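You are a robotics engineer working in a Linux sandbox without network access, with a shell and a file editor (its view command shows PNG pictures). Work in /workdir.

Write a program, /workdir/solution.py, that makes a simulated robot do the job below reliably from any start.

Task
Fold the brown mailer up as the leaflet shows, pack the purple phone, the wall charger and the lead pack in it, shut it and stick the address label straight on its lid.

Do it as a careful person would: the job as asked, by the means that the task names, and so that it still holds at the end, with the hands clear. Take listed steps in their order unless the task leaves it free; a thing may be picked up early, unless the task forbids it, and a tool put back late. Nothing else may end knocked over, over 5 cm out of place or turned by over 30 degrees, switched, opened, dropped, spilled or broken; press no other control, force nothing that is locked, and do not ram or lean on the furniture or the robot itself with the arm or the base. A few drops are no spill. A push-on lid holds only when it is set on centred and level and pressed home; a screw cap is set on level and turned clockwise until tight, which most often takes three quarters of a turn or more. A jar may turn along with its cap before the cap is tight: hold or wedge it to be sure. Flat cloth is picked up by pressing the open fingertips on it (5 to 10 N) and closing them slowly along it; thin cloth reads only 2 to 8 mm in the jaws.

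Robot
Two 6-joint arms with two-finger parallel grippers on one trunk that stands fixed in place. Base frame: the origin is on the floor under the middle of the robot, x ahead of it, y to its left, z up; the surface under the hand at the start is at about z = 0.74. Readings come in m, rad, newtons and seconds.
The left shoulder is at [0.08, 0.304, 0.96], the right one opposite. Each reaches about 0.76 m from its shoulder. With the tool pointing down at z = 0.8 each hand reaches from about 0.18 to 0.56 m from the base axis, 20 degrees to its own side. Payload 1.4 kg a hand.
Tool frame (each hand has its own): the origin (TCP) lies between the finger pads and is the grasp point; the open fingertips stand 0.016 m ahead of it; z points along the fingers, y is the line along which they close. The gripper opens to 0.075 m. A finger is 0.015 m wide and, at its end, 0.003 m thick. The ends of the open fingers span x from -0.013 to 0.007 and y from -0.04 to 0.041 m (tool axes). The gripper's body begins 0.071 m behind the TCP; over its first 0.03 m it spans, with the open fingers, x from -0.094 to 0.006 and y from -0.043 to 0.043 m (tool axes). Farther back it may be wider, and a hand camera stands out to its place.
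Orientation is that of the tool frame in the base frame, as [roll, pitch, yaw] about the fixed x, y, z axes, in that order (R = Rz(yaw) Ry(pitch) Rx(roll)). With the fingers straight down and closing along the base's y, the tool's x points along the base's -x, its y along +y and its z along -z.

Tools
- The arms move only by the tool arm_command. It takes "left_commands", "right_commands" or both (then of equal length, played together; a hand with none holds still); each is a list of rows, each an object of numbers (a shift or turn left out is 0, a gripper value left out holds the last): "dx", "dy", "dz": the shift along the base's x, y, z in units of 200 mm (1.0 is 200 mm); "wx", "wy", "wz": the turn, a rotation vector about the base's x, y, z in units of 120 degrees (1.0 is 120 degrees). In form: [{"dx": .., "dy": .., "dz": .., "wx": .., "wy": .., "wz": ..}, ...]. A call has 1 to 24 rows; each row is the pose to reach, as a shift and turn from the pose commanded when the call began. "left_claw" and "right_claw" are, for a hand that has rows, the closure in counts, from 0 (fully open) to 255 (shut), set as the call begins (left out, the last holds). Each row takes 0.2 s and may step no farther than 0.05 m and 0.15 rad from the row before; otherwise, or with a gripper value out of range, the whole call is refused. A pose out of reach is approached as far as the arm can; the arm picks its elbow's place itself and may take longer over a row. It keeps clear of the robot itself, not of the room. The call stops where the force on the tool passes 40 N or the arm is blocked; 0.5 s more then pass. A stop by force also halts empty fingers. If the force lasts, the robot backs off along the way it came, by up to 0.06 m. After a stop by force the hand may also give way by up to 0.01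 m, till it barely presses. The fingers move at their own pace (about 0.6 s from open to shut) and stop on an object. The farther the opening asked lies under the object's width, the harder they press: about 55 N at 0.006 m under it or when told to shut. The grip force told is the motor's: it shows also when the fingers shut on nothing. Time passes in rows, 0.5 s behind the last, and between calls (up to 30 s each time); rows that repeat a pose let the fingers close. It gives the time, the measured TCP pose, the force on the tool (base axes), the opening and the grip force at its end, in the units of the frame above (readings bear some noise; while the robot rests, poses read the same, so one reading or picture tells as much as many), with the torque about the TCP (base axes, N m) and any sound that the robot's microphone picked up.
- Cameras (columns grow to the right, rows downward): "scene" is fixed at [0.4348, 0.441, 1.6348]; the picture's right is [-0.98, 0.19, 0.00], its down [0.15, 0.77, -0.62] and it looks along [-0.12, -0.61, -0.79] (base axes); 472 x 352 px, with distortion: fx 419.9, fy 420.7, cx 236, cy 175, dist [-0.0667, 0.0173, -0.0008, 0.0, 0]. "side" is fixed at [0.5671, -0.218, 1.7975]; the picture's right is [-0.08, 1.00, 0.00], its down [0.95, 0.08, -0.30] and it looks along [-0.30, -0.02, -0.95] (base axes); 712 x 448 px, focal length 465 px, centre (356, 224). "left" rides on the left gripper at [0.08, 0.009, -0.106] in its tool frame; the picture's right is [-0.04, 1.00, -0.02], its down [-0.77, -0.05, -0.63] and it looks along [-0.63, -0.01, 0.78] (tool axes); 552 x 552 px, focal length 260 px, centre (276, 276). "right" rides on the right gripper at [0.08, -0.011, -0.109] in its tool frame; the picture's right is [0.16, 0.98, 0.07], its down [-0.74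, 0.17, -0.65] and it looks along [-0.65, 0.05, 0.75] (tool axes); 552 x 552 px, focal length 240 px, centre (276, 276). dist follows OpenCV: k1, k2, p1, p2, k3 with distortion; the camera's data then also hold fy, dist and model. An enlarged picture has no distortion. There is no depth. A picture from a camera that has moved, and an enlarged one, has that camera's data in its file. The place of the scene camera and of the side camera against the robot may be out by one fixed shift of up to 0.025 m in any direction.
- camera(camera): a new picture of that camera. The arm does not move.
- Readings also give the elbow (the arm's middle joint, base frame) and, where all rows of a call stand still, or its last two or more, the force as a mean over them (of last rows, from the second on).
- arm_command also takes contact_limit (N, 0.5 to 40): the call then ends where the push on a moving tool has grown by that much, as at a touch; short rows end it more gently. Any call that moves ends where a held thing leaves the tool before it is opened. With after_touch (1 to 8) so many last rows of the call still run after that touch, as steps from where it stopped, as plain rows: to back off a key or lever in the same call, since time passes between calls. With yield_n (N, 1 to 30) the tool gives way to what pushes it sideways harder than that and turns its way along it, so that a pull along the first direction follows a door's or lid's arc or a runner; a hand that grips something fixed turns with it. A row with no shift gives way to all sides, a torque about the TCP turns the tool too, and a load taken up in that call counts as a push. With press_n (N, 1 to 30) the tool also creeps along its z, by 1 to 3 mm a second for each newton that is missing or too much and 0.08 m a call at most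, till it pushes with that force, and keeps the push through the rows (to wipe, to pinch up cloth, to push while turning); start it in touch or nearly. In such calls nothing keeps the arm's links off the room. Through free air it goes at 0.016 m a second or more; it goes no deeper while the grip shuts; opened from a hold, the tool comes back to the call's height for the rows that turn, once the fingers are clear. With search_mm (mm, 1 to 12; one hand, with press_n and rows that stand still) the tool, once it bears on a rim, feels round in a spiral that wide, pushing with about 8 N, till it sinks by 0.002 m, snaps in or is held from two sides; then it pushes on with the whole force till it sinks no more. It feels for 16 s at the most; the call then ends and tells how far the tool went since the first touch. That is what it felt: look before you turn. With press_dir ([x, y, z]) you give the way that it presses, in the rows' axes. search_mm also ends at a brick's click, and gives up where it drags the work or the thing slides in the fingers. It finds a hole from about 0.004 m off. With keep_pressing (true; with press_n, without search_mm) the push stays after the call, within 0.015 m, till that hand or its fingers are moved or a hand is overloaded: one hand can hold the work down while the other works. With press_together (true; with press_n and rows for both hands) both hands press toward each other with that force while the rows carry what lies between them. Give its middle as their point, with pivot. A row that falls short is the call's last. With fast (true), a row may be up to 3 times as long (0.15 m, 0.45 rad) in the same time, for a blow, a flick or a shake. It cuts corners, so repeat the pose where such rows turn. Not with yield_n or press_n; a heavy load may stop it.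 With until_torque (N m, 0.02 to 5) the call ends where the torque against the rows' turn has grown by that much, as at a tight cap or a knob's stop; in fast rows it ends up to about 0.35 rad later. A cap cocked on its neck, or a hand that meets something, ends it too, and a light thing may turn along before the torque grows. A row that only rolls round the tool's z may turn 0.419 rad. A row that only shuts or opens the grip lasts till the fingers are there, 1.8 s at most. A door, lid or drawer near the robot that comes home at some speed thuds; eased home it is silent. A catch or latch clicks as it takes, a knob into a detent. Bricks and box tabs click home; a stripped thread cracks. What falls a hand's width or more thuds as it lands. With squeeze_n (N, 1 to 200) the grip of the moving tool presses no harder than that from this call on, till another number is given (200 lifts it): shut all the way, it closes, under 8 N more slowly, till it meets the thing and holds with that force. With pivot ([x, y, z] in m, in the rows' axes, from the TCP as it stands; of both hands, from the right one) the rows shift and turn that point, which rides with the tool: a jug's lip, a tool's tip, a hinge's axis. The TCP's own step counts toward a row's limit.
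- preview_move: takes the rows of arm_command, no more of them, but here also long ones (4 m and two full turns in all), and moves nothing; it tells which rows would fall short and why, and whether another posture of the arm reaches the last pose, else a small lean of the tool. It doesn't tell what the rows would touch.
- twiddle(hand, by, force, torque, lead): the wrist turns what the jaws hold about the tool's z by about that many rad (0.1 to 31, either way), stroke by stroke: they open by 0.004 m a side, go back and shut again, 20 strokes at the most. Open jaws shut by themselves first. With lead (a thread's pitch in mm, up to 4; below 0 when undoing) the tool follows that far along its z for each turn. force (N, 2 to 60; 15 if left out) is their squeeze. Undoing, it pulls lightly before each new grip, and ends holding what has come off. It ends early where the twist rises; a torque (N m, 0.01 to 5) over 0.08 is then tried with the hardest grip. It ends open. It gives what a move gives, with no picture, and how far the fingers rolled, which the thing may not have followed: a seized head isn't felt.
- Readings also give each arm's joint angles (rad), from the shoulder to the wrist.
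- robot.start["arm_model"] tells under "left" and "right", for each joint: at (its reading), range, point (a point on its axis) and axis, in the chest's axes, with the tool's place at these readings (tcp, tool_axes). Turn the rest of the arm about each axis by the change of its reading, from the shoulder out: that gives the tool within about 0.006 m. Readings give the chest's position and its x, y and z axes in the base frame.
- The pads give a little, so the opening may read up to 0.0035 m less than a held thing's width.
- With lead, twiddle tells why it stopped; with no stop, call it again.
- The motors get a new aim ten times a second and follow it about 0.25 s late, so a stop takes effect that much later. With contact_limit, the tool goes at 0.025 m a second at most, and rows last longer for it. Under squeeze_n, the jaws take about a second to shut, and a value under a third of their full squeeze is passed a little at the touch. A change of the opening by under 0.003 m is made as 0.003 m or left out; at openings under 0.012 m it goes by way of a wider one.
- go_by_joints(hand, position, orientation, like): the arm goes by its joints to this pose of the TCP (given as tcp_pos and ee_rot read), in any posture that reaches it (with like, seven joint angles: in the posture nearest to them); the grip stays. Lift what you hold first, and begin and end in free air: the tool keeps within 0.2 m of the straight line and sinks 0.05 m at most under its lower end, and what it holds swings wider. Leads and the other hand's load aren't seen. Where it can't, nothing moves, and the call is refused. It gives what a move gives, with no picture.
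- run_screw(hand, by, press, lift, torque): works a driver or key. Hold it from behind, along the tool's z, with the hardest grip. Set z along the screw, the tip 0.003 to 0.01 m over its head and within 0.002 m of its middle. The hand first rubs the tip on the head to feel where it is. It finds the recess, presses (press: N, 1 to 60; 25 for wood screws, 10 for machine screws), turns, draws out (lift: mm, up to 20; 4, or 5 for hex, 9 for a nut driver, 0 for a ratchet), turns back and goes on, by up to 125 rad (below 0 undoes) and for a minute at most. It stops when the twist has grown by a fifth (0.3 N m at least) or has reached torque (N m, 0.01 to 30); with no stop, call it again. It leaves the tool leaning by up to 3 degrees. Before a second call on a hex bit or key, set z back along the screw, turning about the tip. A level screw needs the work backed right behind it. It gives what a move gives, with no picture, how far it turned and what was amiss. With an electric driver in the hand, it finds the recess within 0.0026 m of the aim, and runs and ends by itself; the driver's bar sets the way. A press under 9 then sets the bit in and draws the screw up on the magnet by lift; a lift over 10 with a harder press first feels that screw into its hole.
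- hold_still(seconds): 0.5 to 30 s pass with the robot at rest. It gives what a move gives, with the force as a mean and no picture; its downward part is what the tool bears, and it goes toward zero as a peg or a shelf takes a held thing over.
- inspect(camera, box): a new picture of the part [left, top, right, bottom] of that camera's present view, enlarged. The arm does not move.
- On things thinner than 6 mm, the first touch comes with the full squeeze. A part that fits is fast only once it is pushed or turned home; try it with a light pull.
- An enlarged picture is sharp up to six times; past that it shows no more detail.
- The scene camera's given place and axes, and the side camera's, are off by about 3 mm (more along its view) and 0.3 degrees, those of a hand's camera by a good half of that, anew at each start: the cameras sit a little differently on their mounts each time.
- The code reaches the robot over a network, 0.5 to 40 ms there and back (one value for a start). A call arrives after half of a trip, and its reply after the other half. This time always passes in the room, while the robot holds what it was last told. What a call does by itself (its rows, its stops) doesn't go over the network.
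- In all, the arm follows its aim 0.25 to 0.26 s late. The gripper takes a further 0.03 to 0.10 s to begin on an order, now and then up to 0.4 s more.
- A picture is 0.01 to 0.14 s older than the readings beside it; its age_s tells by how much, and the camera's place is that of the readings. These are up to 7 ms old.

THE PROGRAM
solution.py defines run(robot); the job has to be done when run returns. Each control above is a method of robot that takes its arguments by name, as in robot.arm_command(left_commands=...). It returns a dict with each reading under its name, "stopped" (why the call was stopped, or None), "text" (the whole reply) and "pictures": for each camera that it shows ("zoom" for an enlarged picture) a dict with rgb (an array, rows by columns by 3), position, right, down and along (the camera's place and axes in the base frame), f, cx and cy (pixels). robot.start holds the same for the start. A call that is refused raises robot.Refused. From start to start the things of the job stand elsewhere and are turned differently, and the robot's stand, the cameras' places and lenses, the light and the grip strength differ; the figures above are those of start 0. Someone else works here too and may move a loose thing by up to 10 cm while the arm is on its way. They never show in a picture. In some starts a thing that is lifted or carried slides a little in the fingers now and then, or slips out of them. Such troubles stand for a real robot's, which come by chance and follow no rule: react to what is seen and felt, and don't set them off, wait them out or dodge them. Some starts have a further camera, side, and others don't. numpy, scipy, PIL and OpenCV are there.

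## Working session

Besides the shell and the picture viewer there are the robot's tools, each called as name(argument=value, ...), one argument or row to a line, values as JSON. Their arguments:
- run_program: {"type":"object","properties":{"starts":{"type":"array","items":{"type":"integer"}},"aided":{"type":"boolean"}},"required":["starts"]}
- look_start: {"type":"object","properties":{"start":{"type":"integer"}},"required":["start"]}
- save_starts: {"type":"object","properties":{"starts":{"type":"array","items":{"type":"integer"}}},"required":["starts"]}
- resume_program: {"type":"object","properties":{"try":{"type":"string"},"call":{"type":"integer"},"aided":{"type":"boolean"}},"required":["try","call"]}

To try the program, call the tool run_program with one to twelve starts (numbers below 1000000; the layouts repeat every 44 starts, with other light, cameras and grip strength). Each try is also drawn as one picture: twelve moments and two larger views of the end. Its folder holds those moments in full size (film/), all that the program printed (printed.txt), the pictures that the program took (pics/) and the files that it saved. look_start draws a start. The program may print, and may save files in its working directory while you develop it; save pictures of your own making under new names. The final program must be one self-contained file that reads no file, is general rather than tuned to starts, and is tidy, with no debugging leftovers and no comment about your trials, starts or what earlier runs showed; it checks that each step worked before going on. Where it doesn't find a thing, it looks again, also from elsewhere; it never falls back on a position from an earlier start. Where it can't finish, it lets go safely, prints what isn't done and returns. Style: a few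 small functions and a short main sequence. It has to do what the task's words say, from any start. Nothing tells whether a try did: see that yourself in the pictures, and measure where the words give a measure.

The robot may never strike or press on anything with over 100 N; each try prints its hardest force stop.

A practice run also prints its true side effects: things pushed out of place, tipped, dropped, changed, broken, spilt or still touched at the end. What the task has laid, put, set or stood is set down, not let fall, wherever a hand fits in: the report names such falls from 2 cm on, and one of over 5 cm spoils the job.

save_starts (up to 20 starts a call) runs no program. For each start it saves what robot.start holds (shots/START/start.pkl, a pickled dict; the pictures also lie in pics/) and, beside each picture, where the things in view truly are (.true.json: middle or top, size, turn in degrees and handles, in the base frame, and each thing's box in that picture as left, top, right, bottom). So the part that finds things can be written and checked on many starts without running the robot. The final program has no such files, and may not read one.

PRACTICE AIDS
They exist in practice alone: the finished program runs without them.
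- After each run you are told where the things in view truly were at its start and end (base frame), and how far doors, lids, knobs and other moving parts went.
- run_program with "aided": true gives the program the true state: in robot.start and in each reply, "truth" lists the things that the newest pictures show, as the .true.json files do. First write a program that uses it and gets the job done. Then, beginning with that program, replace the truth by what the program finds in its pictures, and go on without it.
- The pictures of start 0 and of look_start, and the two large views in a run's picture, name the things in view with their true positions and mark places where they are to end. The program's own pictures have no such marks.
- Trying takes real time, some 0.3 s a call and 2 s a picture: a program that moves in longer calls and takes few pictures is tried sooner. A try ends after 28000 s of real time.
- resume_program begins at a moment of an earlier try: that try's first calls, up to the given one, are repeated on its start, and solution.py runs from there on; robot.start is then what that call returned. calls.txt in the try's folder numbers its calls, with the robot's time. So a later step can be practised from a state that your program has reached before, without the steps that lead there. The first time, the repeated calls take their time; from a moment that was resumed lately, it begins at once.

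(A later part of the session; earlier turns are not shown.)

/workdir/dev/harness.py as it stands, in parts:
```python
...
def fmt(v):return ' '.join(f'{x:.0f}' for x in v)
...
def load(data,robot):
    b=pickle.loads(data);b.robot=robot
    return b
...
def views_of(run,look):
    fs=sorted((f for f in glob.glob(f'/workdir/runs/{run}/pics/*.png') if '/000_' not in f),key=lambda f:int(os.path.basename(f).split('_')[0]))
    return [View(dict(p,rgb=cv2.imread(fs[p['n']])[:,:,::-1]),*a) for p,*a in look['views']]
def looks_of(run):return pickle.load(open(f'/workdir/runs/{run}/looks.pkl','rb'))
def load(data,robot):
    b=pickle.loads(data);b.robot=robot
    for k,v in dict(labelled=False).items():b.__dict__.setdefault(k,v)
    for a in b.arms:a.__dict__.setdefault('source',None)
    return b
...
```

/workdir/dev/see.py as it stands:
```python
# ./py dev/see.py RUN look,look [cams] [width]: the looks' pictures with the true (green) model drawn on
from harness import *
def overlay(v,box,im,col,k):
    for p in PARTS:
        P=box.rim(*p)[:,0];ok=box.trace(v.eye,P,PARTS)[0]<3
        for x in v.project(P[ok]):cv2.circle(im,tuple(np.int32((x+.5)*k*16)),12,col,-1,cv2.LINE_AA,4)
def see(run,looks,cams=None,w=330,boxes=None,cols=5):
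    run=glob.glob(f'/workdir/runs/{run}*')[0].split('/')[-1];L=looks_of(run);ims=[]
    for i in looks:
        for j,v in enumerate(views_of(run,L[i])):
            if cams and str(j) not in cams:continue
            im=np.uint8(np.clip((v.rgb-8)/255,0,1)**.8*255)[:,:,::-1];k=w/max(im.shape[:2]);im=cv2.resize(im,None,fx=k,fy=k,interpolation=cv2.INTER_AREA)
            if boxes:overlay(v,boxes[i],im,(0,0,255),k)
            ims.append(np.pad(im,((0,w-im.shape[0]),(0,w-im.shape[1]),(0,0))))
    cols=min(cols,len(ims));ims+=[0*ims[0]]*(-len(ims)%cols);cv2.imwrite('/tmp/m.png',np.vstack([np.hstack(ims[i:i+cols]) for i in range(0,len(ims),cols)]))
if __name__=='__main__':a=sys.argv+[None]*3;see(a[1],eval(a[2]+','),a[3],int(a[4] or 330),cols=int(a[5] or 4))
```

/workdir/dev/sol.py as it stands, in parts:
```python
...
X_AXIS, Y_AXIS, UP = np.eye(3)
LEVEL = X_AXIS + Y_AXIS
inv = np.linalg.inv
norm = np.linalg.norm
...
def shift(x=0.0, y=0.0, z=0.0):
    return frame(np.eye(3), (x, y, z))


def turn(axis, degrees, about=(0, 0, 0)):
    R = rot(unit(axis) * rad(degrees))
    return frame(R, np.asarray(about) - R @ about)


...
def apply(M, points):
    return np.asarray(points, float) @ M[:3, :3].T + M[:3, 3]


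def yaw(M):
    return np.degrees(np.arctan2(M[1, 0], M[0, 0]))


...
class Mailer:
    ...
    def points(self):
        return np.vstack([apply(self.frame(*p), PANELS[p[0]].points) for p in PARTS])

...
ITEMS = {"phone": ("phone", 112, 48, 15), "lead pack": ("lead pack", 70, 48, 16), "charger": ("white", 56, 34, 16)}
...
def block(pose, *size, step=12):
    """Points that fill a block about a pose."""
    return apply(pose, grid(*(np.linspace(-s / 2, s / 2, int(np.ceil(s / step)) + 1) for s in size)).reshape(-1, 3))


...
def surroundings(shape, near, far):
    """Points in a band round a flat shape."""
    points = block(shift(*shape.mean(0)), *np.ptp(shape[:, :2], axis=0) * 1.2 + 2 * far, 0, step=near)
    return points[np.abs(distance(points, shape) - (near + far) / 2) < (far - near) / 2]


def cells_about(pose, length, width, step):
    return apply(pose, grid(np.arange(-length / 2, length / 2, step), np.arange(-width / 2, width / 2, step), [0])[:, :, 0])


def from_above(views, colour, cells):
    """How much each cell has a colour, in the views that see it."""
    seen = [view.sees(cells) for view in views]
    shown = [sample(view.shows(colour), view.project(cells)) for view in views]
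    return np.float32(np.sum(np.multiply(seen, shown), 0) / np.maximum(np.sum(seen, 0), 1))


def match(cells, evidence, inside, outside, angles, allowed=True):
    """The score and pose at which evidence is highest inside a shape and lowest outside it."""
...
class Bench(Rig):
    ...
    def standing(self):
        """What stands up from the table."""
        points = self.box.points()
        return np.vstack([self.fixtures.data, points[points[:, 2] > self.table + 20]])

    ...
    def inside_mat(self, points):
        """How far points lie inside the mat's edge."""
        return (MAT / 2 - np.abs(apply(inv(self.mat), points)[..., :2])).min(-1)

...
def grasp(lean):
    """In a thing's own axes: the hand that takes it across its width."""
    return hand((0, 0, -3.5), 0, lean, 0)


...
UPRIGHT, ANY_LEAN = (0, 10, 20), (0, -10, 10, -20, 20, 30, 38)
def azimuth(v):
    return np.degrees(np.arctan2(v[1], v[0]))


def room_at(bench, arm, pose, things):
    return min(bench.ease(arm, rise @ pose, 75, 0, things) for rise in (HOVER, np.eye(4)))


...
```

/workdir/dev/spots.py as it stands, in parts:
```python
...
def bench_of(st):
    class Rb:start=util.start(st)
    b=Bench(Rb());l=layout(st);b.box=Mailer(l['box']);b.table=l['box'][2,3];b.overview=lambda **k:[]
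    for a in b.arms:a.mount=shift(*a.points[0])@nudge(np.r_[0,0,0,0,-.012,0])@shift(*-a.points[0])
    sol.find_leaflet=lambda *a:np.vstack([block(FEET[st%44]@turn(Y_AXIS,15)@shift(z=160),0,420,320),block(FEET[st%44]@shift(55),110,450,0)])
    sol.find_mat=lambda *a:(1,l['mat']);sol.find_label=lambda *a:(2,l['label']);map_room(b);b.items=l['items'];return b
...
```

```bash
cd /workdir && cat dev/harness.py 2>/dev/null | head -220
```

```text
# dev harness: logging against the truth, state saving for resumes
import sys,os,re,pickle,glob,time,copy,traceback
import numpy as np,sol
from sol import *
np.set_printoptions(precision=1,suppress=True,linewidth=220)
TN={'front':'front wall','back':'back wall','lid':'lid','tuck':'tuck flap','wing':'%s lid wing','outer':'%s outer wall','top':'%s wall top','inner':'%s inner wall','front_ear':'%s front ear','back_ear':'%s back ear'}
AB={'front':'F','back':'B','lid':'L','tuck':'T','wing':'w','outer':'o','top':'t','inner':'i','front_ear':'fe','back_ear':'be'}
NAMES=[None]+['brown mailer '+TN[p].replace('%s','right' if s>0 else 'left') for p,s in PARTS[1:]]
SHORT=[None]+[('' if p in SPINE else 'r' if s>0 else 'l')+AB[p] for p,s in PARTS[1:]]
class G:sights=[];peek=();cheat=True;calls=0;pics=0;truth={};stamp={};shown=np.zeros(len(PARTS));W=np.zeros(3);t=0;key=None;bench=None;verbose=True;looks=[];states={}
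def tpose(n='brown mailer'):
    t=G.truth.get(n);return None if t is None else shift(*np.array(t['centre'])*1e3+G.W)@turn(UP,t['yaw'])
def tangles():return np.array([0]+[G.truth.get(n,{}).get('now',0) for n in NAMES[1:]],float)
def fmt(v):return ' '.join(f'{x:.0f}' for x in v)
def tstate():
    a=tangles();m=G.truth.get('brown mailer')
    if not m:return ''
    o=f"[{fmt(tpose()[:2,3])} {m['yaw']:.0f}"+(f" t{m['tilt']}" if m.get('tilt',0)>1 else '')+'] '
    for i in range(1,len(a)):
        if abs(a[i]-G.shown[i])>2.5:o+=f'{SHORT[i]}={a[i]:.0f} ';G.shown[i]=a[i]
    return o
def where():
    f=[f for f in traceback.extract_stack() if f.filename.endswith('sol.py') and f.lineno>STEP0];return '.'.join(x.name[:9] for x in f[-2:-1])+(f"/{f[-1].name[:10]}{f[-1].lineno-getattr(getattr(sol,f[-1].name,None),'__code__',tpose.__code__).co_firstlineno}" if f else '')
STEP0=sol.locate_blank.__code__.co_firstlineno
def key(r):return (r['t'],*r['left_tcp_pos'],*r['right_tcp_pos'])
class Robot:
    def __init__(s,r):s.r=r;s.start=r.start;s.Refused=r.Refused;s.note(r.start)
    def note(s,r):
        for t in r.get('truth',[]):
            o=G.truth.get(t['name'])
            if o and 'mailer' not in t['name'] and norm(np.subtract(o['centre'],t['centre']))>(.0015 if 'label' in t['name'] else .006) and not re.search('carry|label|rake',where()):print('MOVED',G.calls,t['name'],fmt(np.subtract(t['centre'],o['centre'])*1e3)) if 'label' in t['name'] else print(f"#{G.calls} moved",t['name'],fmt(np.array(t['centre'])*1e3+G.W))
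        for t in r.get('truth',[]):G.truth[t['name']]=t;G.stamp[t['name']]=G.calls
        if 't' in r:G.t=r['t'];G.key=key(r);G.moved=G.calls
    def __getattr__(s,k):
        def f(**o):
            G.calls+=1;r=getattr(s.r,k)(**o);s.note(r)
            for p in r.get('pictures',{}).values():p['n']=G.pics;G.pics+=1
            if k not in('inspect','camera'):
                for l in r['text'].split('\n'):
                    if not re.match(r'(stops so far|t:|left_|right_|chest|(left|right) joints allow)',l):print('  !',re.sub(r'.*arm can: ','reach: ',l)[:130])
            return r
        return f
def wrap(owner,name):
    def deco(g):
        f=getattr(owner,name);setattr(owner,name,lambda *a,**k:g(f,*a,**k))
    return deco
@wrap(View,'__init__')
def _(f,self,picture,pose,tint,balls):
    f(self,picture,pose,tint,balls);self.args=({k:v for k,v in picture.items() if k!='rgb'},pose,tint,balls)
def peek(b):
    # dev only: an extra picture to refresh the truth
    if G.peek and b.box and any(p in where() for p in G.peek):b.cameras.look(b.cameras.fixed[-1],b.box.points())
@wrap(Rig,'play')
def _(f,self,paths,*a,**k):
    arms=list(paths)
    try:f(self,paths,*a,**k)
    finally:
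        if self.mat is not None and 'label' not in where():
            for x,p in paths.items():
                m=min((self.fixtures.query(c)[0]-r).min() for q,_ in p for c,r in[x.balls(q,x.gap)])
                if m<8:print(f'NEAR {G.calls} {where()} {m:.0f}')
        peek(self);old=G.__dict__.get('line');s=tstate();free=any(x.name=='swing' for x in traceback.extract_stack());G.line=s.split(']')[0]+'] '
        if G.verbose and self.box and not(free and s==old):
            print(f"#{G.calls} {where()}{' go' if free else ''} {s[len(old):] if old and s.startswith(old) else s}"+''.join(f"|{a.name[0]} g{a.gap:.0f}/{a.squeeze:.0f} f{fmt(self.box.pose[:3,:3].T@a.force)} p{fmt(apply(inv(self.box.pose if tpose() is None else tpose()),a.pose[:3,3]))}" for a in arms).replace('-0 ','0 '))
def keep(kind,views,**o):
    G.looks.append(dict(kind=kind,views=[v.args for v in views],truth=copy.deepcopy(G.truth),fresh={n for n,c in G.stamp.items() if c>G.calls-len(views)},W=G.W,call=G.calls,where=where(),**o));pickle.dump(G.looks,open('looks.pkl','wb'))
def boxerr(box,fresh):
    if 'brown mailer' not in G.truth:return f'[{fmt(box.pose[:2,3])} {yaw(box.pose):.0f}] {fmt(box.angles[1:])}'
    T=tpose();e=box.angles-tangles()
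    return (f"e{fmt(box.pose[:2,3]-T[:2,3])} {(yaw(box.pose)-yaw(T)+180)%360-180:.0f} " if 'brown mailer' in fresh else '')+' '.join(f'{SHORT[i]}{e[i]:+.0f}' for i in range(1,len(e)) if abs(e[i])>4 and NAMES[i] in fresh)
if hasattr(Mailer,'track'):
  @wrap(Mailer,'track')
  def _(f,self,views,*a):
    keep('track',views,box=(self.pose,self.angles.copy()),args=a);t=time.process_time();r=f(self,views,*a)
    print(f"#{G.calls} {where()} LOOK{len(G.looks)-1} {tstate()}: {boxerr(self,G.looks[-1]['fresh'])} q{r:.2f} ~"+' '.join(f'{SHORT[i]}{self.angles[i]:.0f}' for i in range(1,len(PARTS)) if NAMES[i] not in G.looks[-1]['fresh'] and abs(self.angles[i]-G.shown[i])>4),end='')
    fresh=G.looks[-1]['fresh']
    if G.cheat and 'brown mailer' in fresh:
        T=shift(*tpose()[:2,3],a[0])@turn(UP,yaw(tpose()));A=np.where([n in fresh for n in NAMES],tangles(),self.angles)
        if apart(T,self.pose)>8 or r<.3:self.pose=T;r=1;print(' CHEAT',end='')
        self.angles=np.where(np.abs(A-self.angles)>5,A,self.angles)
    print();return r
@wrap(Bench,'overview')
def _(f,self,**k):
    v=f(self,**k);keep('overview',v,table=self.table,box=self.box and (self.box.pose,self.box.angles));return v
ITN={'phone':('purple phone',90),'lead pack':('lead pack',0),'charger':('wall charger',0),'label':('address label',0)}
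def iterr(n,P):
    T=tpose(ITN[n][0])
    return fmt([*P[:2,3],yaw(P)]) if T is None else 'e'+fmt([*apply(inv(P),T[:3,3])[:2],(yaw(P)-yaw(T)-ITN[n][1]+90)%180-90])
@wrap(sol,'find_item')
def _(f,views,name,*a):
    s,P=f(views,name,*a);keep('item',views,name=name,pose=P);print(f"#{G.calls} ITEM{len(G.looks)-1} {name[:5]} {s:.2f} {iterr(name,P)}");return s,P
@wrap(sol,'find_label')
def _(f,views,*a):
    s,P=f(views,*a);keep('label',views,pose=P);print(f"#{G.calls} LABEL{len(G.looks)-1} {s:.2f} {iterr('label',P)}");return s,P
@wrap(sol,'calibrate')
def _(f,cameras,sightings,blank):
    B,e=f(cameras,sightings,blank);G.W=np.zeros(3);T=tpose()
    if T is not None:G.W=B[:3,3]+(0,0,.8)-T[:3,3]
    print('cal',len(e),f'{np.median(e):.1f} {e.max():.1f} W',G.W);return B,e
def save(bench,name):
    r=bench.robot;bench.robot=None;G.states[G.key]=(name,G.moved,G.W,copy.deepcopy(G.truth),pickle.dumps(bench));bench.robot=r;pickle.dump(G.states,open('state.pkl','wb'))
def load(data,robot):
    b=pickle.loads(data);b.robot=robot
    return b
def begin(robot):
    sys.stdout=open('log.txt','w',buffering=1);now=robot.start;robot=Robot(robot)
    if now['t']==0:
        if re.search(r'start2\d\d$',os.getcwd()):now['pictures'].pop('side',0)
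        b=Bench(robot)
        for p in b.cameras.first.values():p['rgb']=np.zeros(p['rgb'].shape[:2]+(0,))
        return b
    st=re.search(r'start(\d+)',os.getcwd()).group(1);far=lambda k:np.abs(np.subtract(k,key(now)))@[1,*[300]*6];best=9e9
    for f in sorted(glob.glob(f'/workdir/runs/*_start{st}/looks.pkl')+glob.glob(f'/workdir/runs/*_start{st}/new'))[::-1]:
        f=os.path.dirname(f)+'/state.pkl'
        if not os.path.exists(f):continue
        d=pickle.load(open(f,'rb'));k=min(d,key=far);best=min(best,far(k))
        if far(k)<4:
            name,G.calls,G.W,tr,data=d[k];G.moved=G.calls;G.truth={**tr,**G.truth};print('resumed',f.split('/')[-2],name,G.calls,round(far(k),2));b=load(data,robot);b.take(now);return b
    raise SystemExit(f'NO STATE {best}')
PREP='calibrate_on_blank;map_room;find_items;plan_spots'
ALL='PREP;bring_blank;raise_front_wall;raise_back_wall;fold_left_side;fold_right_side;pack;fold_wings;fold_tuck;shut_lid;stick_label'
def steps(robot,text):
    text=text.replace('ALL',ALL).replace('PREP',PREP);b=begin(robot);open('new','w')
    try:
        for s in text.split(';'):
            s=s.strip();name,*args=s.split(' ',1);t=time.time()
            eval(f"{name}(b,{''.join(args)})",vars(sol),dict(b=b));save(b,s);print(f'== #{G.moved} {s} t{G.t:.0f} {tstate()}')
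    except Trouble as e:print('TROUBLE',G.moved,e);save(b,'trouble')
    except Exception:print(traceback.format_exc()[-700:])
def views_of(run,look):
    fs=sorted((f for f in glob.glob(f'/workdir/runs/{run}/pics/*.png') if '/000_' not in f),key=lambda f:int(os.path.basename(f).split('_')[0]))
    return [View(dict(p,rgb=cv2.imread(fs[p['n']])[:,:,::-1]),*a) for p,*a in look['views']]
def looks_of(run):return pickle.load(open(f'/workdir/runs/{run}/looks.pkl','rb'))
def load(data,robot):
    b=pickle.loads(data);b.robot=robot
    for k,v in dict(labelled=False).items():b.__dict__.setdefault(k,v)
    for a in b.arms:a.__dict__.setdefault('source',None)
    return b
def verdict():
    if 'brown mailer' not in G.truth:return
    B=inv(tpose());o=[]
    for n in('purple phone','lead pack','wall charger','address label'):
        if n in G.truth:P=B@tpose(n);o.append(f"{n.split()[-1][:5]} {fmt([*P[:3,3],yaw(P)])}"+(f" t{G.truth[n]['tilt']}" if G.truth[n].get('tilt',0)>3 else ''))
    print('END',f't{G.t:.0f}',' | '.join(o),'|',fmt(tangles()[1:]))
def JOBS(b,first=0,last=9):
    # the real main sequence, with a saved state after each step
    def logged(f):
        def g(b):
            try:f(b)
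            except (Trouble,b.robot.Refused):print('TROUBLE in',f.__name__,G.moved,end=' ');save(b,'trouble');raise
            save(b,f.__name__);print(f'== #{G.moved} {f.__name__} t{G.t:.0f} {tstate()}')
        return g
    for name,fs in list(JOB.items())[first:last]:
        if not achieve(b,tuple(map(logged,fs))):print('GAVE UP',name);break
    verdict()
sol.JOBS=JOBS
_load=load
def load(data,robot):
    b=_load(data,robot)
    if b.box:b.box.__dict__.setdefault('latched',b.__dict__.get('latched',[]))
    return b
@wrap(sol,'calibrate')
def _(f,cameras,sightings,blank):
    r=cameras.rig.robot;cameras.rig.robot=None
    pickle.dump((cameras,sightings,blank,G.__dict__.get('sights')),open(f'cal{G.calls}.pkl','wb'));cameras.rig.robot=r;G.sights=[]
    return f(cameras,sightings,blank)
@wrap(sol,'fit_blank')
def _(f,view,pose):
    P=f(view,pose);G.sights.append((view.args,pose,P,[(a.q,a.aim,a.wanted) for a in G.bench.arms] if G.bench else None));return P
@wrap(sol,'locate_blank')
def _(f,b):
    G.bench=b;return f(b)
def EXP(b,name):
    exec(open(f'/workdir/dev/{name}.py').read(),{**globals(),**vars(sol),'bench':b,'G':G})
sol.EXP=EXP
def wall(side):
    a=tangles();o,t,i=(a[part(p,side)] for p in('outer','top','inner'));P=apply(fold('inner',o,t,i),(219.4,0,MID))
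    return f"o{o:.1f} t{t:.1f} i{i:.1f} tab {P[0]:.1f} {P[2]:.1f} fe{a[part('front_ear',side)]:.1f} be{a[part('back_ear',side)]:.1f}"
```

```bash
cd /workdir && for s in 233 221; do ./last $s 545 700 105 | grep -E 'LABEL|lay_label' | head -16; echo; done; ./last 227 1331 1400 105 | cut -c1-140 | head -30
```

```text
#554 LABEL67 1.13 e-4 2 13
#558 LABEL68 1.34 e-4 2 14
#569 lay_label4 LOOK69 [403 -11 -87] : e-1 1 -1 q0.82 ~
#570 LABEL70 0.45 e5 -18 35
#571 LABEL71 0.71 e-283 272 5
#572 lay_label10 |r g0/52 f0 0 0 p28 -29 75
#574 lay_label12 |l g0/41 f0 1 -4 p27 21 63
#575 lay_label13 |r g12/0 f0 0 0 p27 -30 74
#576 lay_label15 |r g12/0 f0 0 0 p26 -62 77
#577 lay_label16 |r g12/0 f1 -2 1 p117 -61 125|l g0/41 f0 0 0 p29 23 78
#598 LABEL74 0.05 e3 -2 0
#632 LABEL79 0.03 e-56 -6 -14
#666 LABEL84 0.03 e-5 -6 -11
#700 LABEL89 0.05 e-0 -5 -6

#600 LABEL85 1.61 e4 -5 1
#610 lay_label4 LOOK86 [366 -29 -98] : e1 2 2 q0.74 ~lw85
#611 LABEL87 0.68 e-2 3 -5
#612 lay_label10 |r g0/52 f0 0 0 p27 -25 74
#614 lay_label12 |l g0/40 f0 0 -4 p23 27 64
#615 lay_label13 |r g12/0 f0 0 0 p26 -26 75
#616 lay_label15 |r g12/0 f0 0 0 p30 -58 75
#617 lay_label16 |r g12/0 f0 -3 1 p119 -54 123|l g0/40 f0 0 1 p27 27 77
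#638 LABEL90 0.02 e-72 -0 2
#672 LABEL95 0.03 e-62 -10 -8

#1331 shut_lid8 |r g0/45 f0 0 -1 p-2 -37 136
#1334 shut_lid9 LOOK263 [366 -26 -89] : e0 0 -0 q0.78 ~
== #1331 shut_lid t1793 [366 -26 -89] 
#1339 LABEL264 1.42 e-1 3 -0
#1340 take_label17 |r g28/0 f0 0 0 p265 136 79
#1341 take_label18 |r g17/0 f0 0 0 p265 136 79
#1342 take_label20 |r g13/0 f0 0 0 p266 135 78
#1343 take_label20 |r g6/0 f0 0 0 p264 138 82
#1344 take_label20 |r g0/57 f-1 -2 1 p265 141 86
#1345 take_label22 |r g0/57 f1 2 -1 p260 122 164
#1349 lay_label4 LOOK265 [366 -26 -89] : e-0 0 -0 rw-15 q0.76 ~
#1350 LABEL266 0.57 e-4 -21 -14
#1351 lay_label10 |r g0/58 f0 1 0 p30 -50 74
#1353 lay_label12 |l g0/44 f0 0 -3 p28 24 62
#1354 lay_label13 |r g12/0 f0 -2 0 p31 -49 74
 ! reach: row 5 (row 5: the arm would meet the robot's body; short by 0.008 m and 0.0 rad)
#1356 lay_label15 |r g12/0 f0 0 0 p30 -70 74
TROUBLE in stick_label 1356 Trouble: right hand out of reach, approached as far as the arm can: row 5 (row 5: the arm would meet the robot's
#1357 let_go4 |l g0/44 f0 0 0 p28 25 63
MOVED 1358 address label 17 -5 0
#1358 let_go4 [378 -29 -82] |l g30/0 f0 0 -1 p31 9 69
#1359 let_go4 |l g30/0 f0 -1 0 p2 21 102
#1360 let_go4 |r g12/0 f0 0 0 p18 -84 74
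#1361 let_go4 |r g30/0 f0 0 0 p18 -84 74
 ! reach: row 1 (row 1: the arm would meet the robot's body; short by 0.007 m and 0.0 rad)
#1363 let_go4 |r g30/0 f0 0 0 p17 -85 81
While letting go: right hand out of reach, approached as far as the arm can: row 1 (row 1: the arm would meet the robot's body; short by 0.0
#1371 take_stock6 LOOK267 [378 -29 -82] : e0 0 -0 rw-21 q0.68 ~
#1378 stick_labe5 LOOK269 [378 -29 -82] : e-0 -2 0 rw-19 q0.75 ~
#1379 stick_labe7 |l g0/44 f0 1 -2 p26 -11 62
```

```bash
cd /workdir && ./last 227 45 200 105 | cut -c1-130 | head -70
```

```text
#47 map_room2 go [342 -41 -91] |l g20/0 f0 0 0 p-289 -57 247
#56 LABEL4 1.80 e-1 3 -3
== #53 map_room t100 [342 -41 -91] 
#59 ITEM6 phone 0.50 e-3 3 0
#59 ITEM7 lead 0.63 e2 2 0
#59 ITEM8 charg 0.79 e-9 2 1
== #53 find_items t100 [342 -41 -91] 
== #53 plan_spots t100 [342 -41 -91] 
#64 ITEM9 lead 0.65 e0 0 -3
#65 carry8 |l g75/0 f0 0 0 p-240 127 5
#66 carry11 |l g48/6 f0 0 0 p-241 132 5
#67 carry13 |l g48/7 f0 0 0 p-241 134 39
#69 carry17 |l g48/6 f0 1 -2 p-300 156 4
#70 carry19 |l g62/0 f0 0 -1 p-300 156 -0
#71 carry20 |l g62/0 f0 0 0 p-299 162 42
#76 ITEM10 charg 0.74 e7 1 -2
#78 rake16 |l g0/41 f0 1 0 p-166 224 51
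#81 ITEM11 charg 0.71 e-6 3 1
#85 ITEM12 charg 0.74 e6 -0 -2
#87 rake16 |l g0/41 f0 0 0 p-167 220 50
#90 ITEM13 charg 0.67 e-8 0 -1
#94 ITEM14 charg 0.75 e-8 1 2
#96 rake16 |l g0/41 f0 0 0 p-167 218 50
#99 ITEM15 charg 0.67 e7 0 -1
#103 ITEM16 charg 0.73 e-7 0 2
#105 rake16 |l g0/41 f0 1 0 p-168 217 50
#108 ITEM17 charg 0.70 e7 -2 -1
#112 ITEM18 charg 0.73 e-7 0 2
#114 rake16 |l g0/41 f0 2 -1 p-168 211 51
#117 ITEM19 charg 0.68 e7 -1 -0
#122 slide_alon20 LOOK20 [342 -41 -91] : e0 -0 -0 q0.94 ~
#123 slide_alon22 |l g0/41 f0 0 -7 p-129 27 -2|r g0/44 f0 1 -8 p128 25 -0
#124 slide_alon23 [392 -4 -90] |l g0/41 f-1 1 -6 p-129 27 -1|r g0/45 f-1 2 -8 p123 29 -1
#125 slide_alon25 |l g0/40 f-1 1 -8 p-128 26 -2|r g0/45 f0 0 -8 p122 29 -0
#126 slide_alon26 |l g0/40 f0 0 0 p-127 28 33|r g0/44 f0 0 -1 p122 29 35
#129 slide_alon28 LOOK21 [392 -4 -90] : e1 -0 -0 q0.94 ~
#134 ITEM22 phone 0.47 e-3 1 0
#135 carry8 |l g75/0 f0 0 0 p-278 -71 5
#136 carry11 |l g48/16 f0 0 -1 p-278 -68 4
#137 carry13 |l g48/12 f0 0 2 p-279 -68 36
#139 carry17 |l g48/12 f0 1 -3 p-255 -140 4
#140 carry19 |l g62/0 f0 0 -1 p-253 -136 3
#141 carry20 |l g62/0 f0 0 2 p-255 -136 37
#146 ITEM23 charg 0.78 e-9 1 -0
#150 ITEM24 charg 0.78 e7 -1 -3
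#152 rake16 [351 -27 -81] |l g0/44 f0 1 0 p-125 225 49
#155 ITEM25 charg 0.70 e-7 -0 -0
#159 ITEM26 charg 0.79 e7 0 -3
#161 rake16 |l g0/45 f0 0 0 p-129 226 52
#164 ITEM27 charg 0.77 e-8 1 -0
#168 ITEM28 charg 0.80 e6 -0 -3
#170 rake16 |l g0/44 f0 1 -1 p-127 227 53
#173 ITEM29 charg 0.76 e-8 2 -0
#177 ITEM30 charg 0.80 e8 -1 -3
#179 rake16 |l g0/45 f0 1 -1 p-128 227 53
#182 ITEM31 charg 0.82 e-7 0 -0
#186 ITEM32 charg 0.79 e7 0 -3
#188 rake16 |l g0/44 f0 2 -1 p-129 223 50
#191 ITEM33 charg 0.70 e-7 1 -0
#195 ITEM34 charg 0.81 e7 -1 -3
#197 rake16 |l g0/44 f0 0 0 p-128 226 52
#200 ITEM35 charg 0.75 e-8 2 -0
TROUBLE in raise_front_wall 197 Trouble: the charger could not be put aside
```

```bash
cd /workdir && ./py dev/see.py 105_start233 67,68,70,71,74 0123 330 5
```

```text
(no output)
```

View /tmp/m.png

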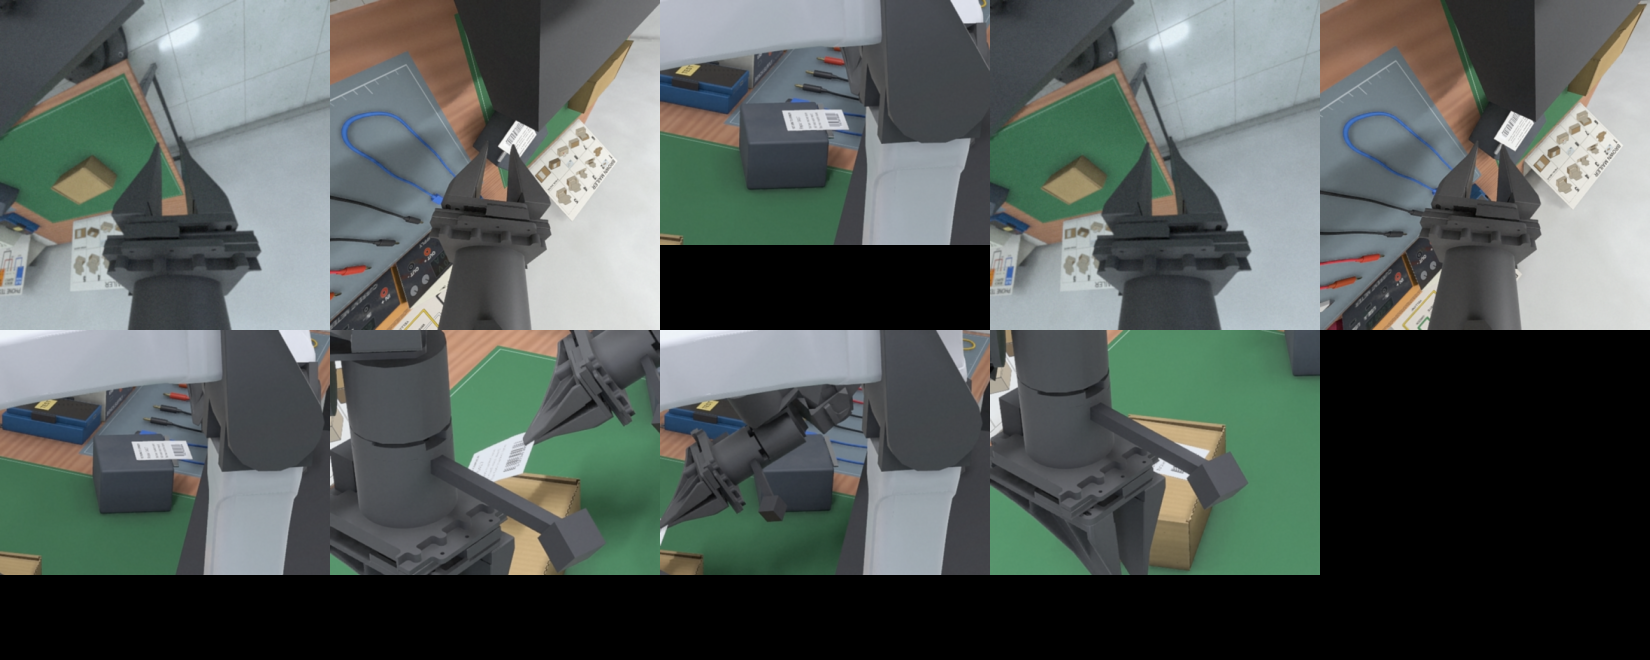

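```bash
cd /workdir && ./py - <<'E'
import glob,json,numpy as np
np.set_printoptions(precision=2,suppress=True)
for cam in('scene','side'):
    P=np.array([json.load(open(f))['position'] for f in glob.glob(f'/workdir/shots/*/pics/000_{cam}.json')+glob.glob(f'/workdir/runs/1*/pics/000_{cam}.json')])
    print(cam,len(P),np.percentile(P,[0,10,50,90,100],axis=0).T)
E
./py dev/see.py 105_start227 10,11 012 400 3; grep -l rake runs/*/log.txt | tail -20 | tr '\n' ' '
```

```text
scene 82 [[-0.67 -0.    0.26  0.76  0.86]
 [-1.07 -0.82  0.34  0.92  1.28]
 [ 1.31  1.37  1.53  1.77  2.27]]
side 82 [[-0.12 -0.    0.18  0.45  0.8 ]
 [-0.32 -0.2  -0.07  0.13  1.12]
 [ 1.69  1.72  1.78  2.12  2.16]]
runs/090_start53/log.txt runs/092_start44/log.txt runs/102_start95/log.txt runs/105_start227/log.txt 
```

View /tmp/m.png

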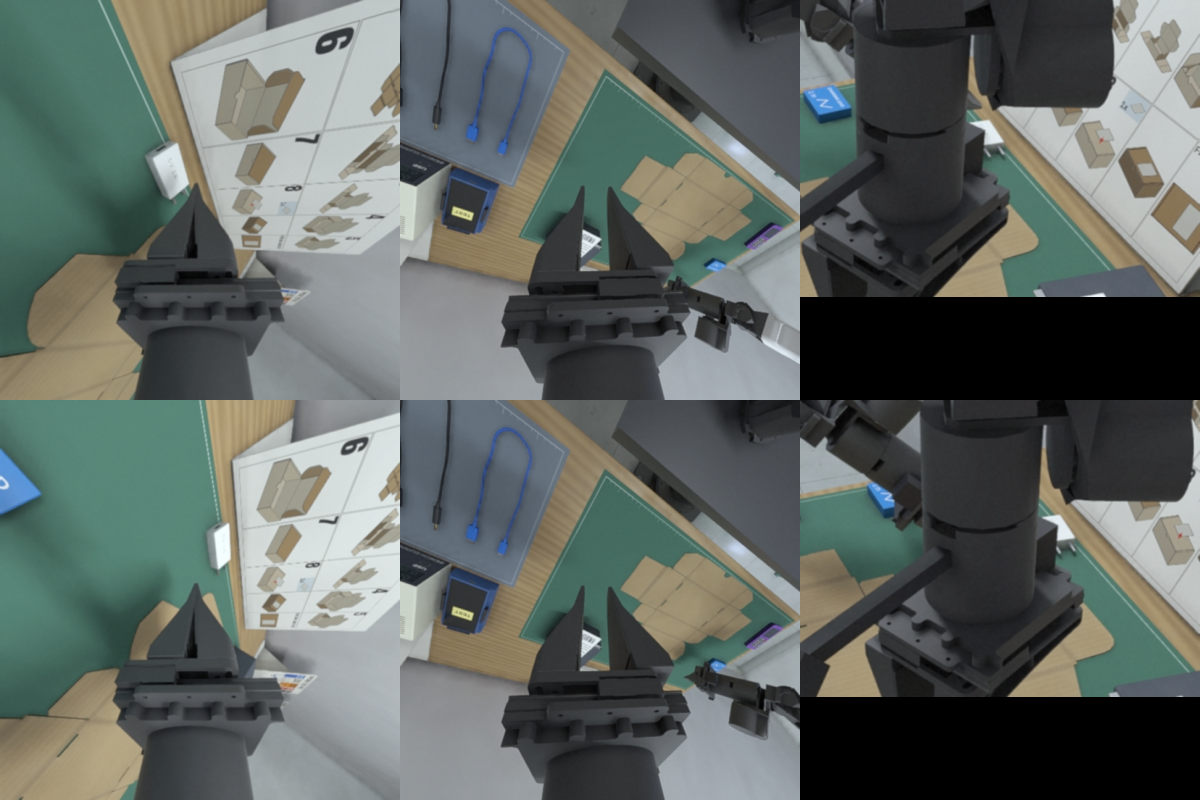

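```bash
cd /workdir && for r in 090_start53 092_start44 102_start95; do echo $r; grep -B1 -A1 rake runs/$r/log.txt | cut -c1-100 | head -8; done; sed -n '74,82p' runs/105_start227/calls.txt | cut -c1-200; ./py - <<'E'
from harness import *
L=looks_of('105_start227')
for i in (10,11,13,15,17,19,23,35):
    t=L[i]['truth']['wall charger'];print(i,np.array(t['centre'])*1e3+L[i]['W'],t['yaw'],t.get('tilt'),t['size'],L[i]['pose'][:3,3])
print(L[10]['truth']['lead pack']['centre'],L[10]['W'])
E
```

```text
090_start53
#94 ITEM10 charg 0.83 e9 2 -0
#95 park/rake15 |l g0/45 f0 -1 2 p-194 192 40
#99 ITEM11 charg 0.77 e10 1 -0
092_start44
#177 ITEM22 lead  0.47 e-4 9 -12
#179 park/rake16 [235 -147 -99] |r g34/9 f0 0 0 p-7 287 50
#182 ITEM23 lead  0.51 e-5 -2 4
--
#190 ITEM25 lead  0.41 e-4 9 -11
#192 park/rake16 |r g34/9 f0 1 -1 p-7 290 51
#195 ITEM26 lead  0.43 e-4 -7 13
--
102_start95
#98 ITEM11 charg 0.77 e-7 -1 1
#100 park/rake16 |l g0/45 f0 1 -1 p-165 223 52
#104 ITEM12 charg 0.70 e9 -0 -2
#109 ITEM13 charg 0.77 e-9 1 1
#111 park/rake16 |l g0/45 f0 1 -1 p-166 226 50
#115 ITEM14 charg 0.72 e7 1 -2
74 129.8 s inspect
75 129.9 s inspect
76 129.9 s inspect
77 135.5 s arm_command
78 136.4 s arm_command
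79 136.4 s inspect
80 136.5 s inspect
81 136.5 s inspect
82 139.3 s arm_command
10 [663.6  83.5 755.9] -99.0 0 [0.074, 0.034, 0.016] [664.2  90.7 756.1]
11 [659.6  84.5 755.9] -99.0 0 [0.074, 0.034, 0.016] [662.9  89.9 756.1]
13 [656.6  84.5 755.9] -100.0 0 [0.074, 0.034, 0.016] [658.2  91.9 756.1]
15 [656.6  84.5 755.9] -100.0 0 [0.074, 0.034, 0.016] [657.9  91.8 756.1]
17 [650.6  85.5 755.9] -100.0 0 [0.074, 0.034, 0.016] [653.7  92.2 756.1]
19 [643.6  86.5 755.9] -101.0 0 [0.074, 0.034, 0.016] [645.6  93.5 756.1]
23 [647.6  94.5 755.9] -95.0 0 [0.074, 0.034, 0.016] [649.5 103.  756.1]
35 [646.6  99.5 755.9] -98.0 0 [0.074, 0.034, 0.016] [649.6 107.6 756.1]
[0.497, 0.256, 0.753] [ 4.6 -0.5  2.9]
```

```bash
cd /workdir && cat dev/dry2.py | head -70; cat dev/spots.py; cat dev/scene.py | head -30
```

```text
# kinematic dry run of the built program: ./py dev/dry2.py "steps" starts...
from lay2 import *
import sol,harness,traceback,time,io,contextlib,os
from harness import where
os.chdir('/tmp');seen={};N=[0,0]
def raised(b):P=b.box.points();return P[P[:,2]>b.table+10]
def warn(kind,val):
    k=kind+' '+where().split('/')[-1]
    seen[k]=min(val,seen.get(k,999))
def play(self,paths,settle=1,gap=None,**o):
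    for a in paths:
        if gap is not None:a.gap=48 if o.get("squeeze_n")==9 else max(gap,1)
    n=max(map(len,paths.values()));N[0]+=1;N[1]+=.2*(n+settle)+.5
    for i in sorted({*range(0,n,2),n-1}):
        for a,p in paths.items():
            a.command(*p[min(i,len(p)-1)]);a.q=a.wanted
        (c,r),(d,s)=[a.balls(a.q,a.gap) for a in self.arms];D=norm(c[:,None]-d,axis=2)-r[:,None]-s
        if D.min()<8:warn('HANDS',D.min())
        if min(D[-10:].min(),D[:,-10:].min())<20:warn('ARMS',min(D[-10:].min(),D[:,-10:].min()))
        for a in paths:
            c,r=a.balls(a.aim,a.gap);m=(off_body(c)-r).min()
            if m<16:warn('BEAM'+a.name[0],m)
            c,r=a.balls(a.q,a.gap);m=(self.fixtures.query(c)[0]-r).min()
            if m<2 and 'take_label' not in where():warn('FIX'+a.name[0],m)
            if self.mat is None:
                m=(distance(c,block(FEET[self.st%44]@turn(Y_AXIS,15)@shift(z=160),0,420,320,step=25))-r).min()
                if m<35:warn('LEAF'+a.name[0],m)
            m=(c[:,2]-r-self.table)[20:38].min()
            if m<4:warn('TABLE'+a.name[0],m)
            if self.items and not any(w in where() for w in('carry','rake')):
                m=(distance(c,np.vstack(self.item_points()))-r).min()
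                if m<2:warn('ITEM'+a.name[0],m)
            if self.box and any(w in where() for w in('carry','rake','take_label')) and len(raised(self)):
                m=(distance(c,raised(self))-r).min()
                if m<3:warn('BOX'+a.name[0],m)
    for a in paths:a.aim=a.q
    self.clicks+='click_in' in where()
Rig.play=play;Mailer.track=lambda s,v,t,g:setattr(s,'angles',g[0]) or 1;Cameras.views=lambda *a:[];harness.keep=lambda *a,**k:0
def shuffled(items,st):
    if st<44:return dict(items)
    r=np.random.default_rng(st);return {n:shift(*r.normal(0,5,2))@P@turn(UP,r.normal(0,10)) for n,P in items.items()}
def dry(st,text):
    l=layout(st%44);where_is=shuffled(l['items'],st);seen.clear();N[:]=0,0;ev=[]
    class Rb:start=util.start(st%44)
    b=Bench(Rb());b.st=st;b.needed=np.zeros((0,3));sol.find_mat=lambda *a:(1,l['mat']);sol.find_leaflet=lambda *a:np.vstack([block(FEET[st%44]@turn(Y_AXIS,15)@shift(z=160),0,420,320),block(FEET[st%44]@shift(55),110,450,0)]);sol.find_label=lambda *a:(2,l['label']);sol.locate_blank=lambda b:b.stand_by() or l['box']
    for a in b.arms:a.mount=shift(*a.points[0])@nudge(np.r_[0,0,0,0,-.012,0])@shift(*-a.points[0])
    sol.sight_blank=lambda C,n,B:inv(l['box'])@C.pose(n);sol.calibrate=lambda C,s,B:(B,np.zeros(len(s)))
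    def spot(b,v,n,*a):b.items[n]=where_is[n]=b.items.get(n,where_is[n]);return True
    sol.spot_item=spot;sol.spot_label=lambda b,a,*x,**k:(2,a);sol.from_above=lambda *a:np.ones(1);Cameras.look=lambda *a:0
    def note(n):
        f=ORIG.setdefault(n,getattr(sol,n))
        def g(*a):
            r=f(*a);where_is.update(b.items);ev.append(n[0] if n!='carry' else a[2].name[0].upper());return r
        g.__code__=g.__code__.replace(co_firstlineno=f.__code__.co_firstlineno);setattr(sol,n,g)
    for n in('rake','carry','slide_along'):note(n)
    for k,v in PATCH.items():setattr(sol,k,v)
    t=time.time();err=''
    try:
        for s in text.split(';'):
            name,*args=s.strip().split(' ',1);eval(f"{name}(b,{''.join(args)})",vars(sol),dict(b=b))
    except Trouble as e:
        f=[x for x in traceback.extract_tb(e.__traceback__) if x.lineno>harness.STEP0][-1];err=f'!{str(e)[:42]} @{f.name}{f.lineno-getattr(sol,f.name,fp).__code__.co_firstlineno}'
    except Exception:err=traceback.format_exc().replace('^','').replace('~','')[-250:]
    b.err=err;print(st,''.join(ev),'; '.join(f'{k} {v:.0f}' for k,v in sorted(seen.items(),key=lambda i:i[1])[:4]),err,flush=True);return b
def quick(b):
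    f=f'/tmp/spots{b.st%44}.pkl';b.box=Mailer(layout(b.st%44)['box']);b.table=b.box.pose[2,3];map_room(b);find_items(b)
    if not os.path.exists(f) or os.path.getmtime(f)<os.path.getmtime('/workdir/src/8_planning.py'):plan_spots(b);pickle.dump(b.spots,open(f,'wb'))
    b.spots=pickle.load(open(f,'rb'))
sol.quick=quick;_fp=sol.free_places
def fp(b,n,needed):b.needed=needed;return _fp(b,n,needed)
from lay2 import *
import sol,time
FEET=pickle.load(open("/workdir/dev/feet.pkl","rb"))
def bench_of(st):
    class Rb:start=util.start(st)
    b=Bench(Rb());l=layout(st);b.box=Mailer(l['box']);b.table=l['box'][2,3];b.overview=lambda **k:[]
    for a in b.arms:a.mount=shift(*a.points[0])@nudge(np.r_[0,0,0,0,-.012,0])@shift(*-a.points[0])
    sol.find_leaflet=lambda *a:np.vstack([block(FEET[st%44]@turn(Y_AXIS,15)@shift(z=160),0,420,320),block(FEET[st%44]@shift(55),110,450,0)])
    sol.find_mat=lambda *a:(1,l['mat']);sol.find_label=lambda *a:(2,l['label']);map_room(b);b.items=l['items'];return b
def one(st):
    S=stages();b=bench_of(st);t=time.time();plan_spots(b);o='';L=b.spots['front lift']
    for n,B in b.spots.items():
        P,H=S[n];e=list(margins(b,B,P,H,[B]+[between(L,B,t) for t in(.25,.5,.75)]));L=B
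        i=np.argmin(e);o+=f"|{B[0,3]/10:.0f},{B[1,3]/10:.0f},{-yaw(B):.0f}"+(f" {min(e):.0f}@{i if i<len(H) else 'mfwww'[i-len(H)]}" if min(e)<6 else '')
    return f'{st} {time.time()-t:.0f}s {o}'
if __name__=='__main__':
    from multiprocessing import Pool
    with Pool(2) as p:print('\n'.join(p.map(one,list(map(int,sys.argv[1:])) or range(44),1)))
from harness import *
def state(run,name,nth=0):
    return pickle.loads([v for v in pickle.load(open(glob.glob(f'/workdir/runs/{run}*/state.pkl')[0],'rb')).values() if v[0]==name][nth][4])
def plot(b,pts=(),dots=(),K=.6):
    im=np.full((int(800*K),int(1200*K),3),255,np.uint8);px=lambda p:np.int32(np.c_[(560-p[:,1])*K,(880-p[:,0])*K]*16)
    rect=lambda P,a,c:apply(P,np.array([(-1,-1,0),(1,-1,0),(1,1,0),(-1,1,0)])*(a/2,c/2,0))
    poly=lambda p,c:cv2.fillPoly(im,[px(p)],c,cv2.LINE_AA,4)
    dot=lambda P,c,r=24:[cv2.circle(im,tuple(p),r,c,-1,8,4) for p in px(np.reshape(P,(-1,3)))]
    poly(rect(b.mat,*MAT),(215,235,215));poly(rect(np.eye(4),290,880),(200,200,200));dot(pts,(170,200,255));dot(b.box.points(),(60,120,170));dot(b.fixtures.data,(60,60,60))
    for n,P in b.items.items():poly(rect(P,*ITEMS[n][1:3]),{'phone':(200,0,160),'lead pack':(255,100,0),'charger':(0,0,255)}[n])
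    dot(dots,(0,160,0),30)
    for y in(300,-300):cv2.circle(im,tuple(px(np.array([[60,y]]))[0]),int(520*K*16),(0,0,0),1,cv2.LINE_AA,4)
    return im
```

```bash
cd /workdir && ./py - <<'E'
from spots import *
for st in range(44):
    b=bench_of(st);o=''
    things=cKDTree(b.standing())
    for n,P in b.items.items():
        best=max((room_at(b,a,P@turn(UP,an+sk)@grasp(l),things),a.name[0],l,sk) for a in b.arms for l in ANY_LEAN for an in(0,180) for sk in(0,18,-18))
        if best[0]<12:
            a=b.arms[P[1,3]<0];w=(P[:3,3]-a.points[0])*LEVEL
            o+=f" {n[:5]} {best[0]:.0f}{best[1]} l{best[2]} r{norm(w):.0f} ang{(yaw(P)-azimuth(w)+90)%180-90:.0f} fix{b.fixtures.query(block(P,*ITEMS[n][1:]))[0].min():.0f} mat{b.inside_mat(P[:3,3]):.0f};"
    if o:print(st,o)
E
```

```text
Traceback (most recent call last):
  File "<stdin>", line 8, in <module>
TypeError: list indices must be integers or slices, not numpy.bool
```

```bash
cd /workdir && cat > dev/far.py <<'E'
from spots import *
for st in range(44):
    b=bench_of(st);o=''
    things=cKDTree(b.standing())
    for n,P in b.items.items():
        best=max((room_at(b,a,P@turn(UP,an+sk)@grasp(l),things),a.name[0],l,sk) for a in b.arms for l in ANY_LEAN for an in(0,180) for sk in(0,18,-18))
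        if best[0]<12:
            a=b.arms[int(P[1,3]<0)];w=(P[:3,3]-a.points[0])*LEVEL
            o+=f" {n[:5]} {best[0]:.0f}{best[1]} l{best[2]} r{norm(w):.0f} ang{(yaw(P)-azimuth(w)+90)%180-90:.0f} fix{b.fixtures.query(block(P,*ITEMS[n][1:]))[0].min():.0f} mat{b.inside_mat(P[:3,3]):.0f};"
    if o:print(st,o)
E
./py dev/far.py
```

```text
2  lead  5l l38 r592 ang-70 fix146 mat64;
7  charg -99r l-20 r700 ang-77 fix33 mat16;
9  charg -57l l38 r636 ang80 fix98 mat77;
14  charg 9r l38 r641 ang-24 fix39 mat52;
20  charg -24l l38 r624 ang70 fix130 mat52;
23  charg -19l l38 r653 ang48 fix174 mat70;
40  phone -69l l-20 r685 ang61 fix45 mat43; lead  -92l l38 r684 ang-74 fix104 mat34;
```

```bash
cd /workdir && ls -d runs/*/pics | wc -l && df -h . | tail -1 && cat > dev/labfit.py <<'E'
from harness import *
import harness
harness.keep=lambda *a,**k:0
def fine(views,pose):
    label=block(np.eye(4),59,84,0,step=1);margin=label[(np.abs(label[:,:2])>(25,37.5)).any(1)]
    cells=cells_about(pose,170,190,1.2)
    return match(cells,from_above(views,'white',cells),margin,surroundings(label,1,7),range(-24,25))
def err(P,T):return fmt([*apply(inv(P),T[:3,3]),(yaw(P)-yaw(T)+90)%180-90])
if __name__=='__main__':
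  for d in sorted(glob.glob('/workdir/runs/*/looks.pkl'))[-int(sys.argv[1]):]:
    run=d.split('/')[-2]
    try:L=looks_of(run)
    except Exception:continue
    for i,l in enumerate(L):
        if l['kind']=='label' and 'address label' in l['truth'] and re.search(sys.argv[2],l['where']):
            t=l['truth']['address label'];T=shift(*np.array(t['centre'])*1e3+l['W'])@turn(UP,t['yaw'])
            try:V=views_of(run,l)
            except Exception:continue
            s,P=fine(V,l['pose']);o=f"{run[:3]}_{run[9:]} {i} {l['where'][:4]} old {err(l['pose'],T)} | {s:.2f} {err(P,T)}"
            for v in V[-3:] if len(V)<5 else []:s,P=fine([v],l['pose']);o+=f' / {s:.2f} {err(P,T)}'
            print(o.replace('-0 ','0 '))
E
./py dev/labfit.py 40 take
```

```text
138
/dev/vda        252G  7.3G   74G   9% /
091_49 67 take old 7 -3 0 2 | 0.71 7 -3 0 3 / 0.78 5 -1 0 1 / 0.53 15 -2 0 -1 / 0.88 8 -2 0 1
101_55 77 take old 1 -1 0 0 | 0.66 1 -1 0 1 / 0.81 1 0 0 1 / 0.88 0 -1 0 1 / 0.89 2 -1 0 1
101_60 77 take old 1 0 0 -1 | 0.64 1 0 0 0 / 0.78 -1 2 0 0 / 0.67 1 0 0 -2 / 0.87 1 2 0 -0
102_90 81 take old 0 -5 0 1 | 0.78 0 -5 0 0 / 0.73 0 -4 0 2 / 0.63 1 -5 0 0 / 0.89 0 -5 0 -0
102_95 73 take old -1 1 0 0 | 0.65 -1 1 0 -1 / 0.80 0 0 0 1 / 0.87 -1 1 0 -1 / 0.91 -1 3 0 -1
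104_107 65 take old 0 1 0 -1 | 0.69 -1 2 0 0 / 0.85 -2 2 0 0 / 0.85 -2 2 0 0 / 0.89 -1 2 0 -0
104_107 68 take old 0 2 0 0 | 0.71 -1 2 0 1 / 0.81 -1 2 0 1 / 0.84 -3 1 0 -1 / 0.90 0 2 0 -1
104_118 78 take old -2 8 0 -1 | 0.65 -3 8 0 0 / 0.48 -3 7 0 2 / 0.85 -4 7 0 0 / 0.87 -2 7 0 -0
104_118 79 take old -2 6 0 -1 | 0.64 -2 8 0 0 / 0.65 -2 5 0 1 / 0.87 -4 8 0 0 / 0.86 -2 6 0 -0
104_98 73 take old 1 -3 0 1 | 0.63 -1 -3 0 2 / 0.62 -2 -1 0 2 / 0.84 -1 -4 0 2 / 0.86 2 -2 0 -0
105_106 89 take old 2 8 0 -1 | 0.61 1 8 0 -2 / 0.64 0 8 0 -2 / 0.78 1 11 0 -2 / 0.92 1 8 0 -2
105_221 85 take old 4 -5 0 1 | 0.58 4 -5 0 2 / 0.72 15 -1 0 2 / 0.87 4 -7 0 2 / 0.87 3 -7 0 2
105_227 264 take old -1 3 0 0 | 0.51 -1 3 0 1 / 0.47 10 16 0 -5 / 0.64 -1 2 0 1 / 0.84 -3 3 0 1
105_233 67 take old -4 2 0 13 | 0.45 -4 2 0 12 / 0.00 35 122 0 -11 / 0.45 -4 2 0 12 / 0.19 6 7 0 -8
105_233 68 take old -4 2 0 14 | 0.61 2 3 0 -1 / 0.00 35 122 0 -10 / 0.61 2 3 0 -1 / 0.17 5 5 0 -5
105_88 80 take old -1 3 0 0 | 0.56 -1 4 0 -1 / 0.55 -1 1 0 -1 / 0.59 0 4 0 -1 / 0.58 0 4 0 -1
```

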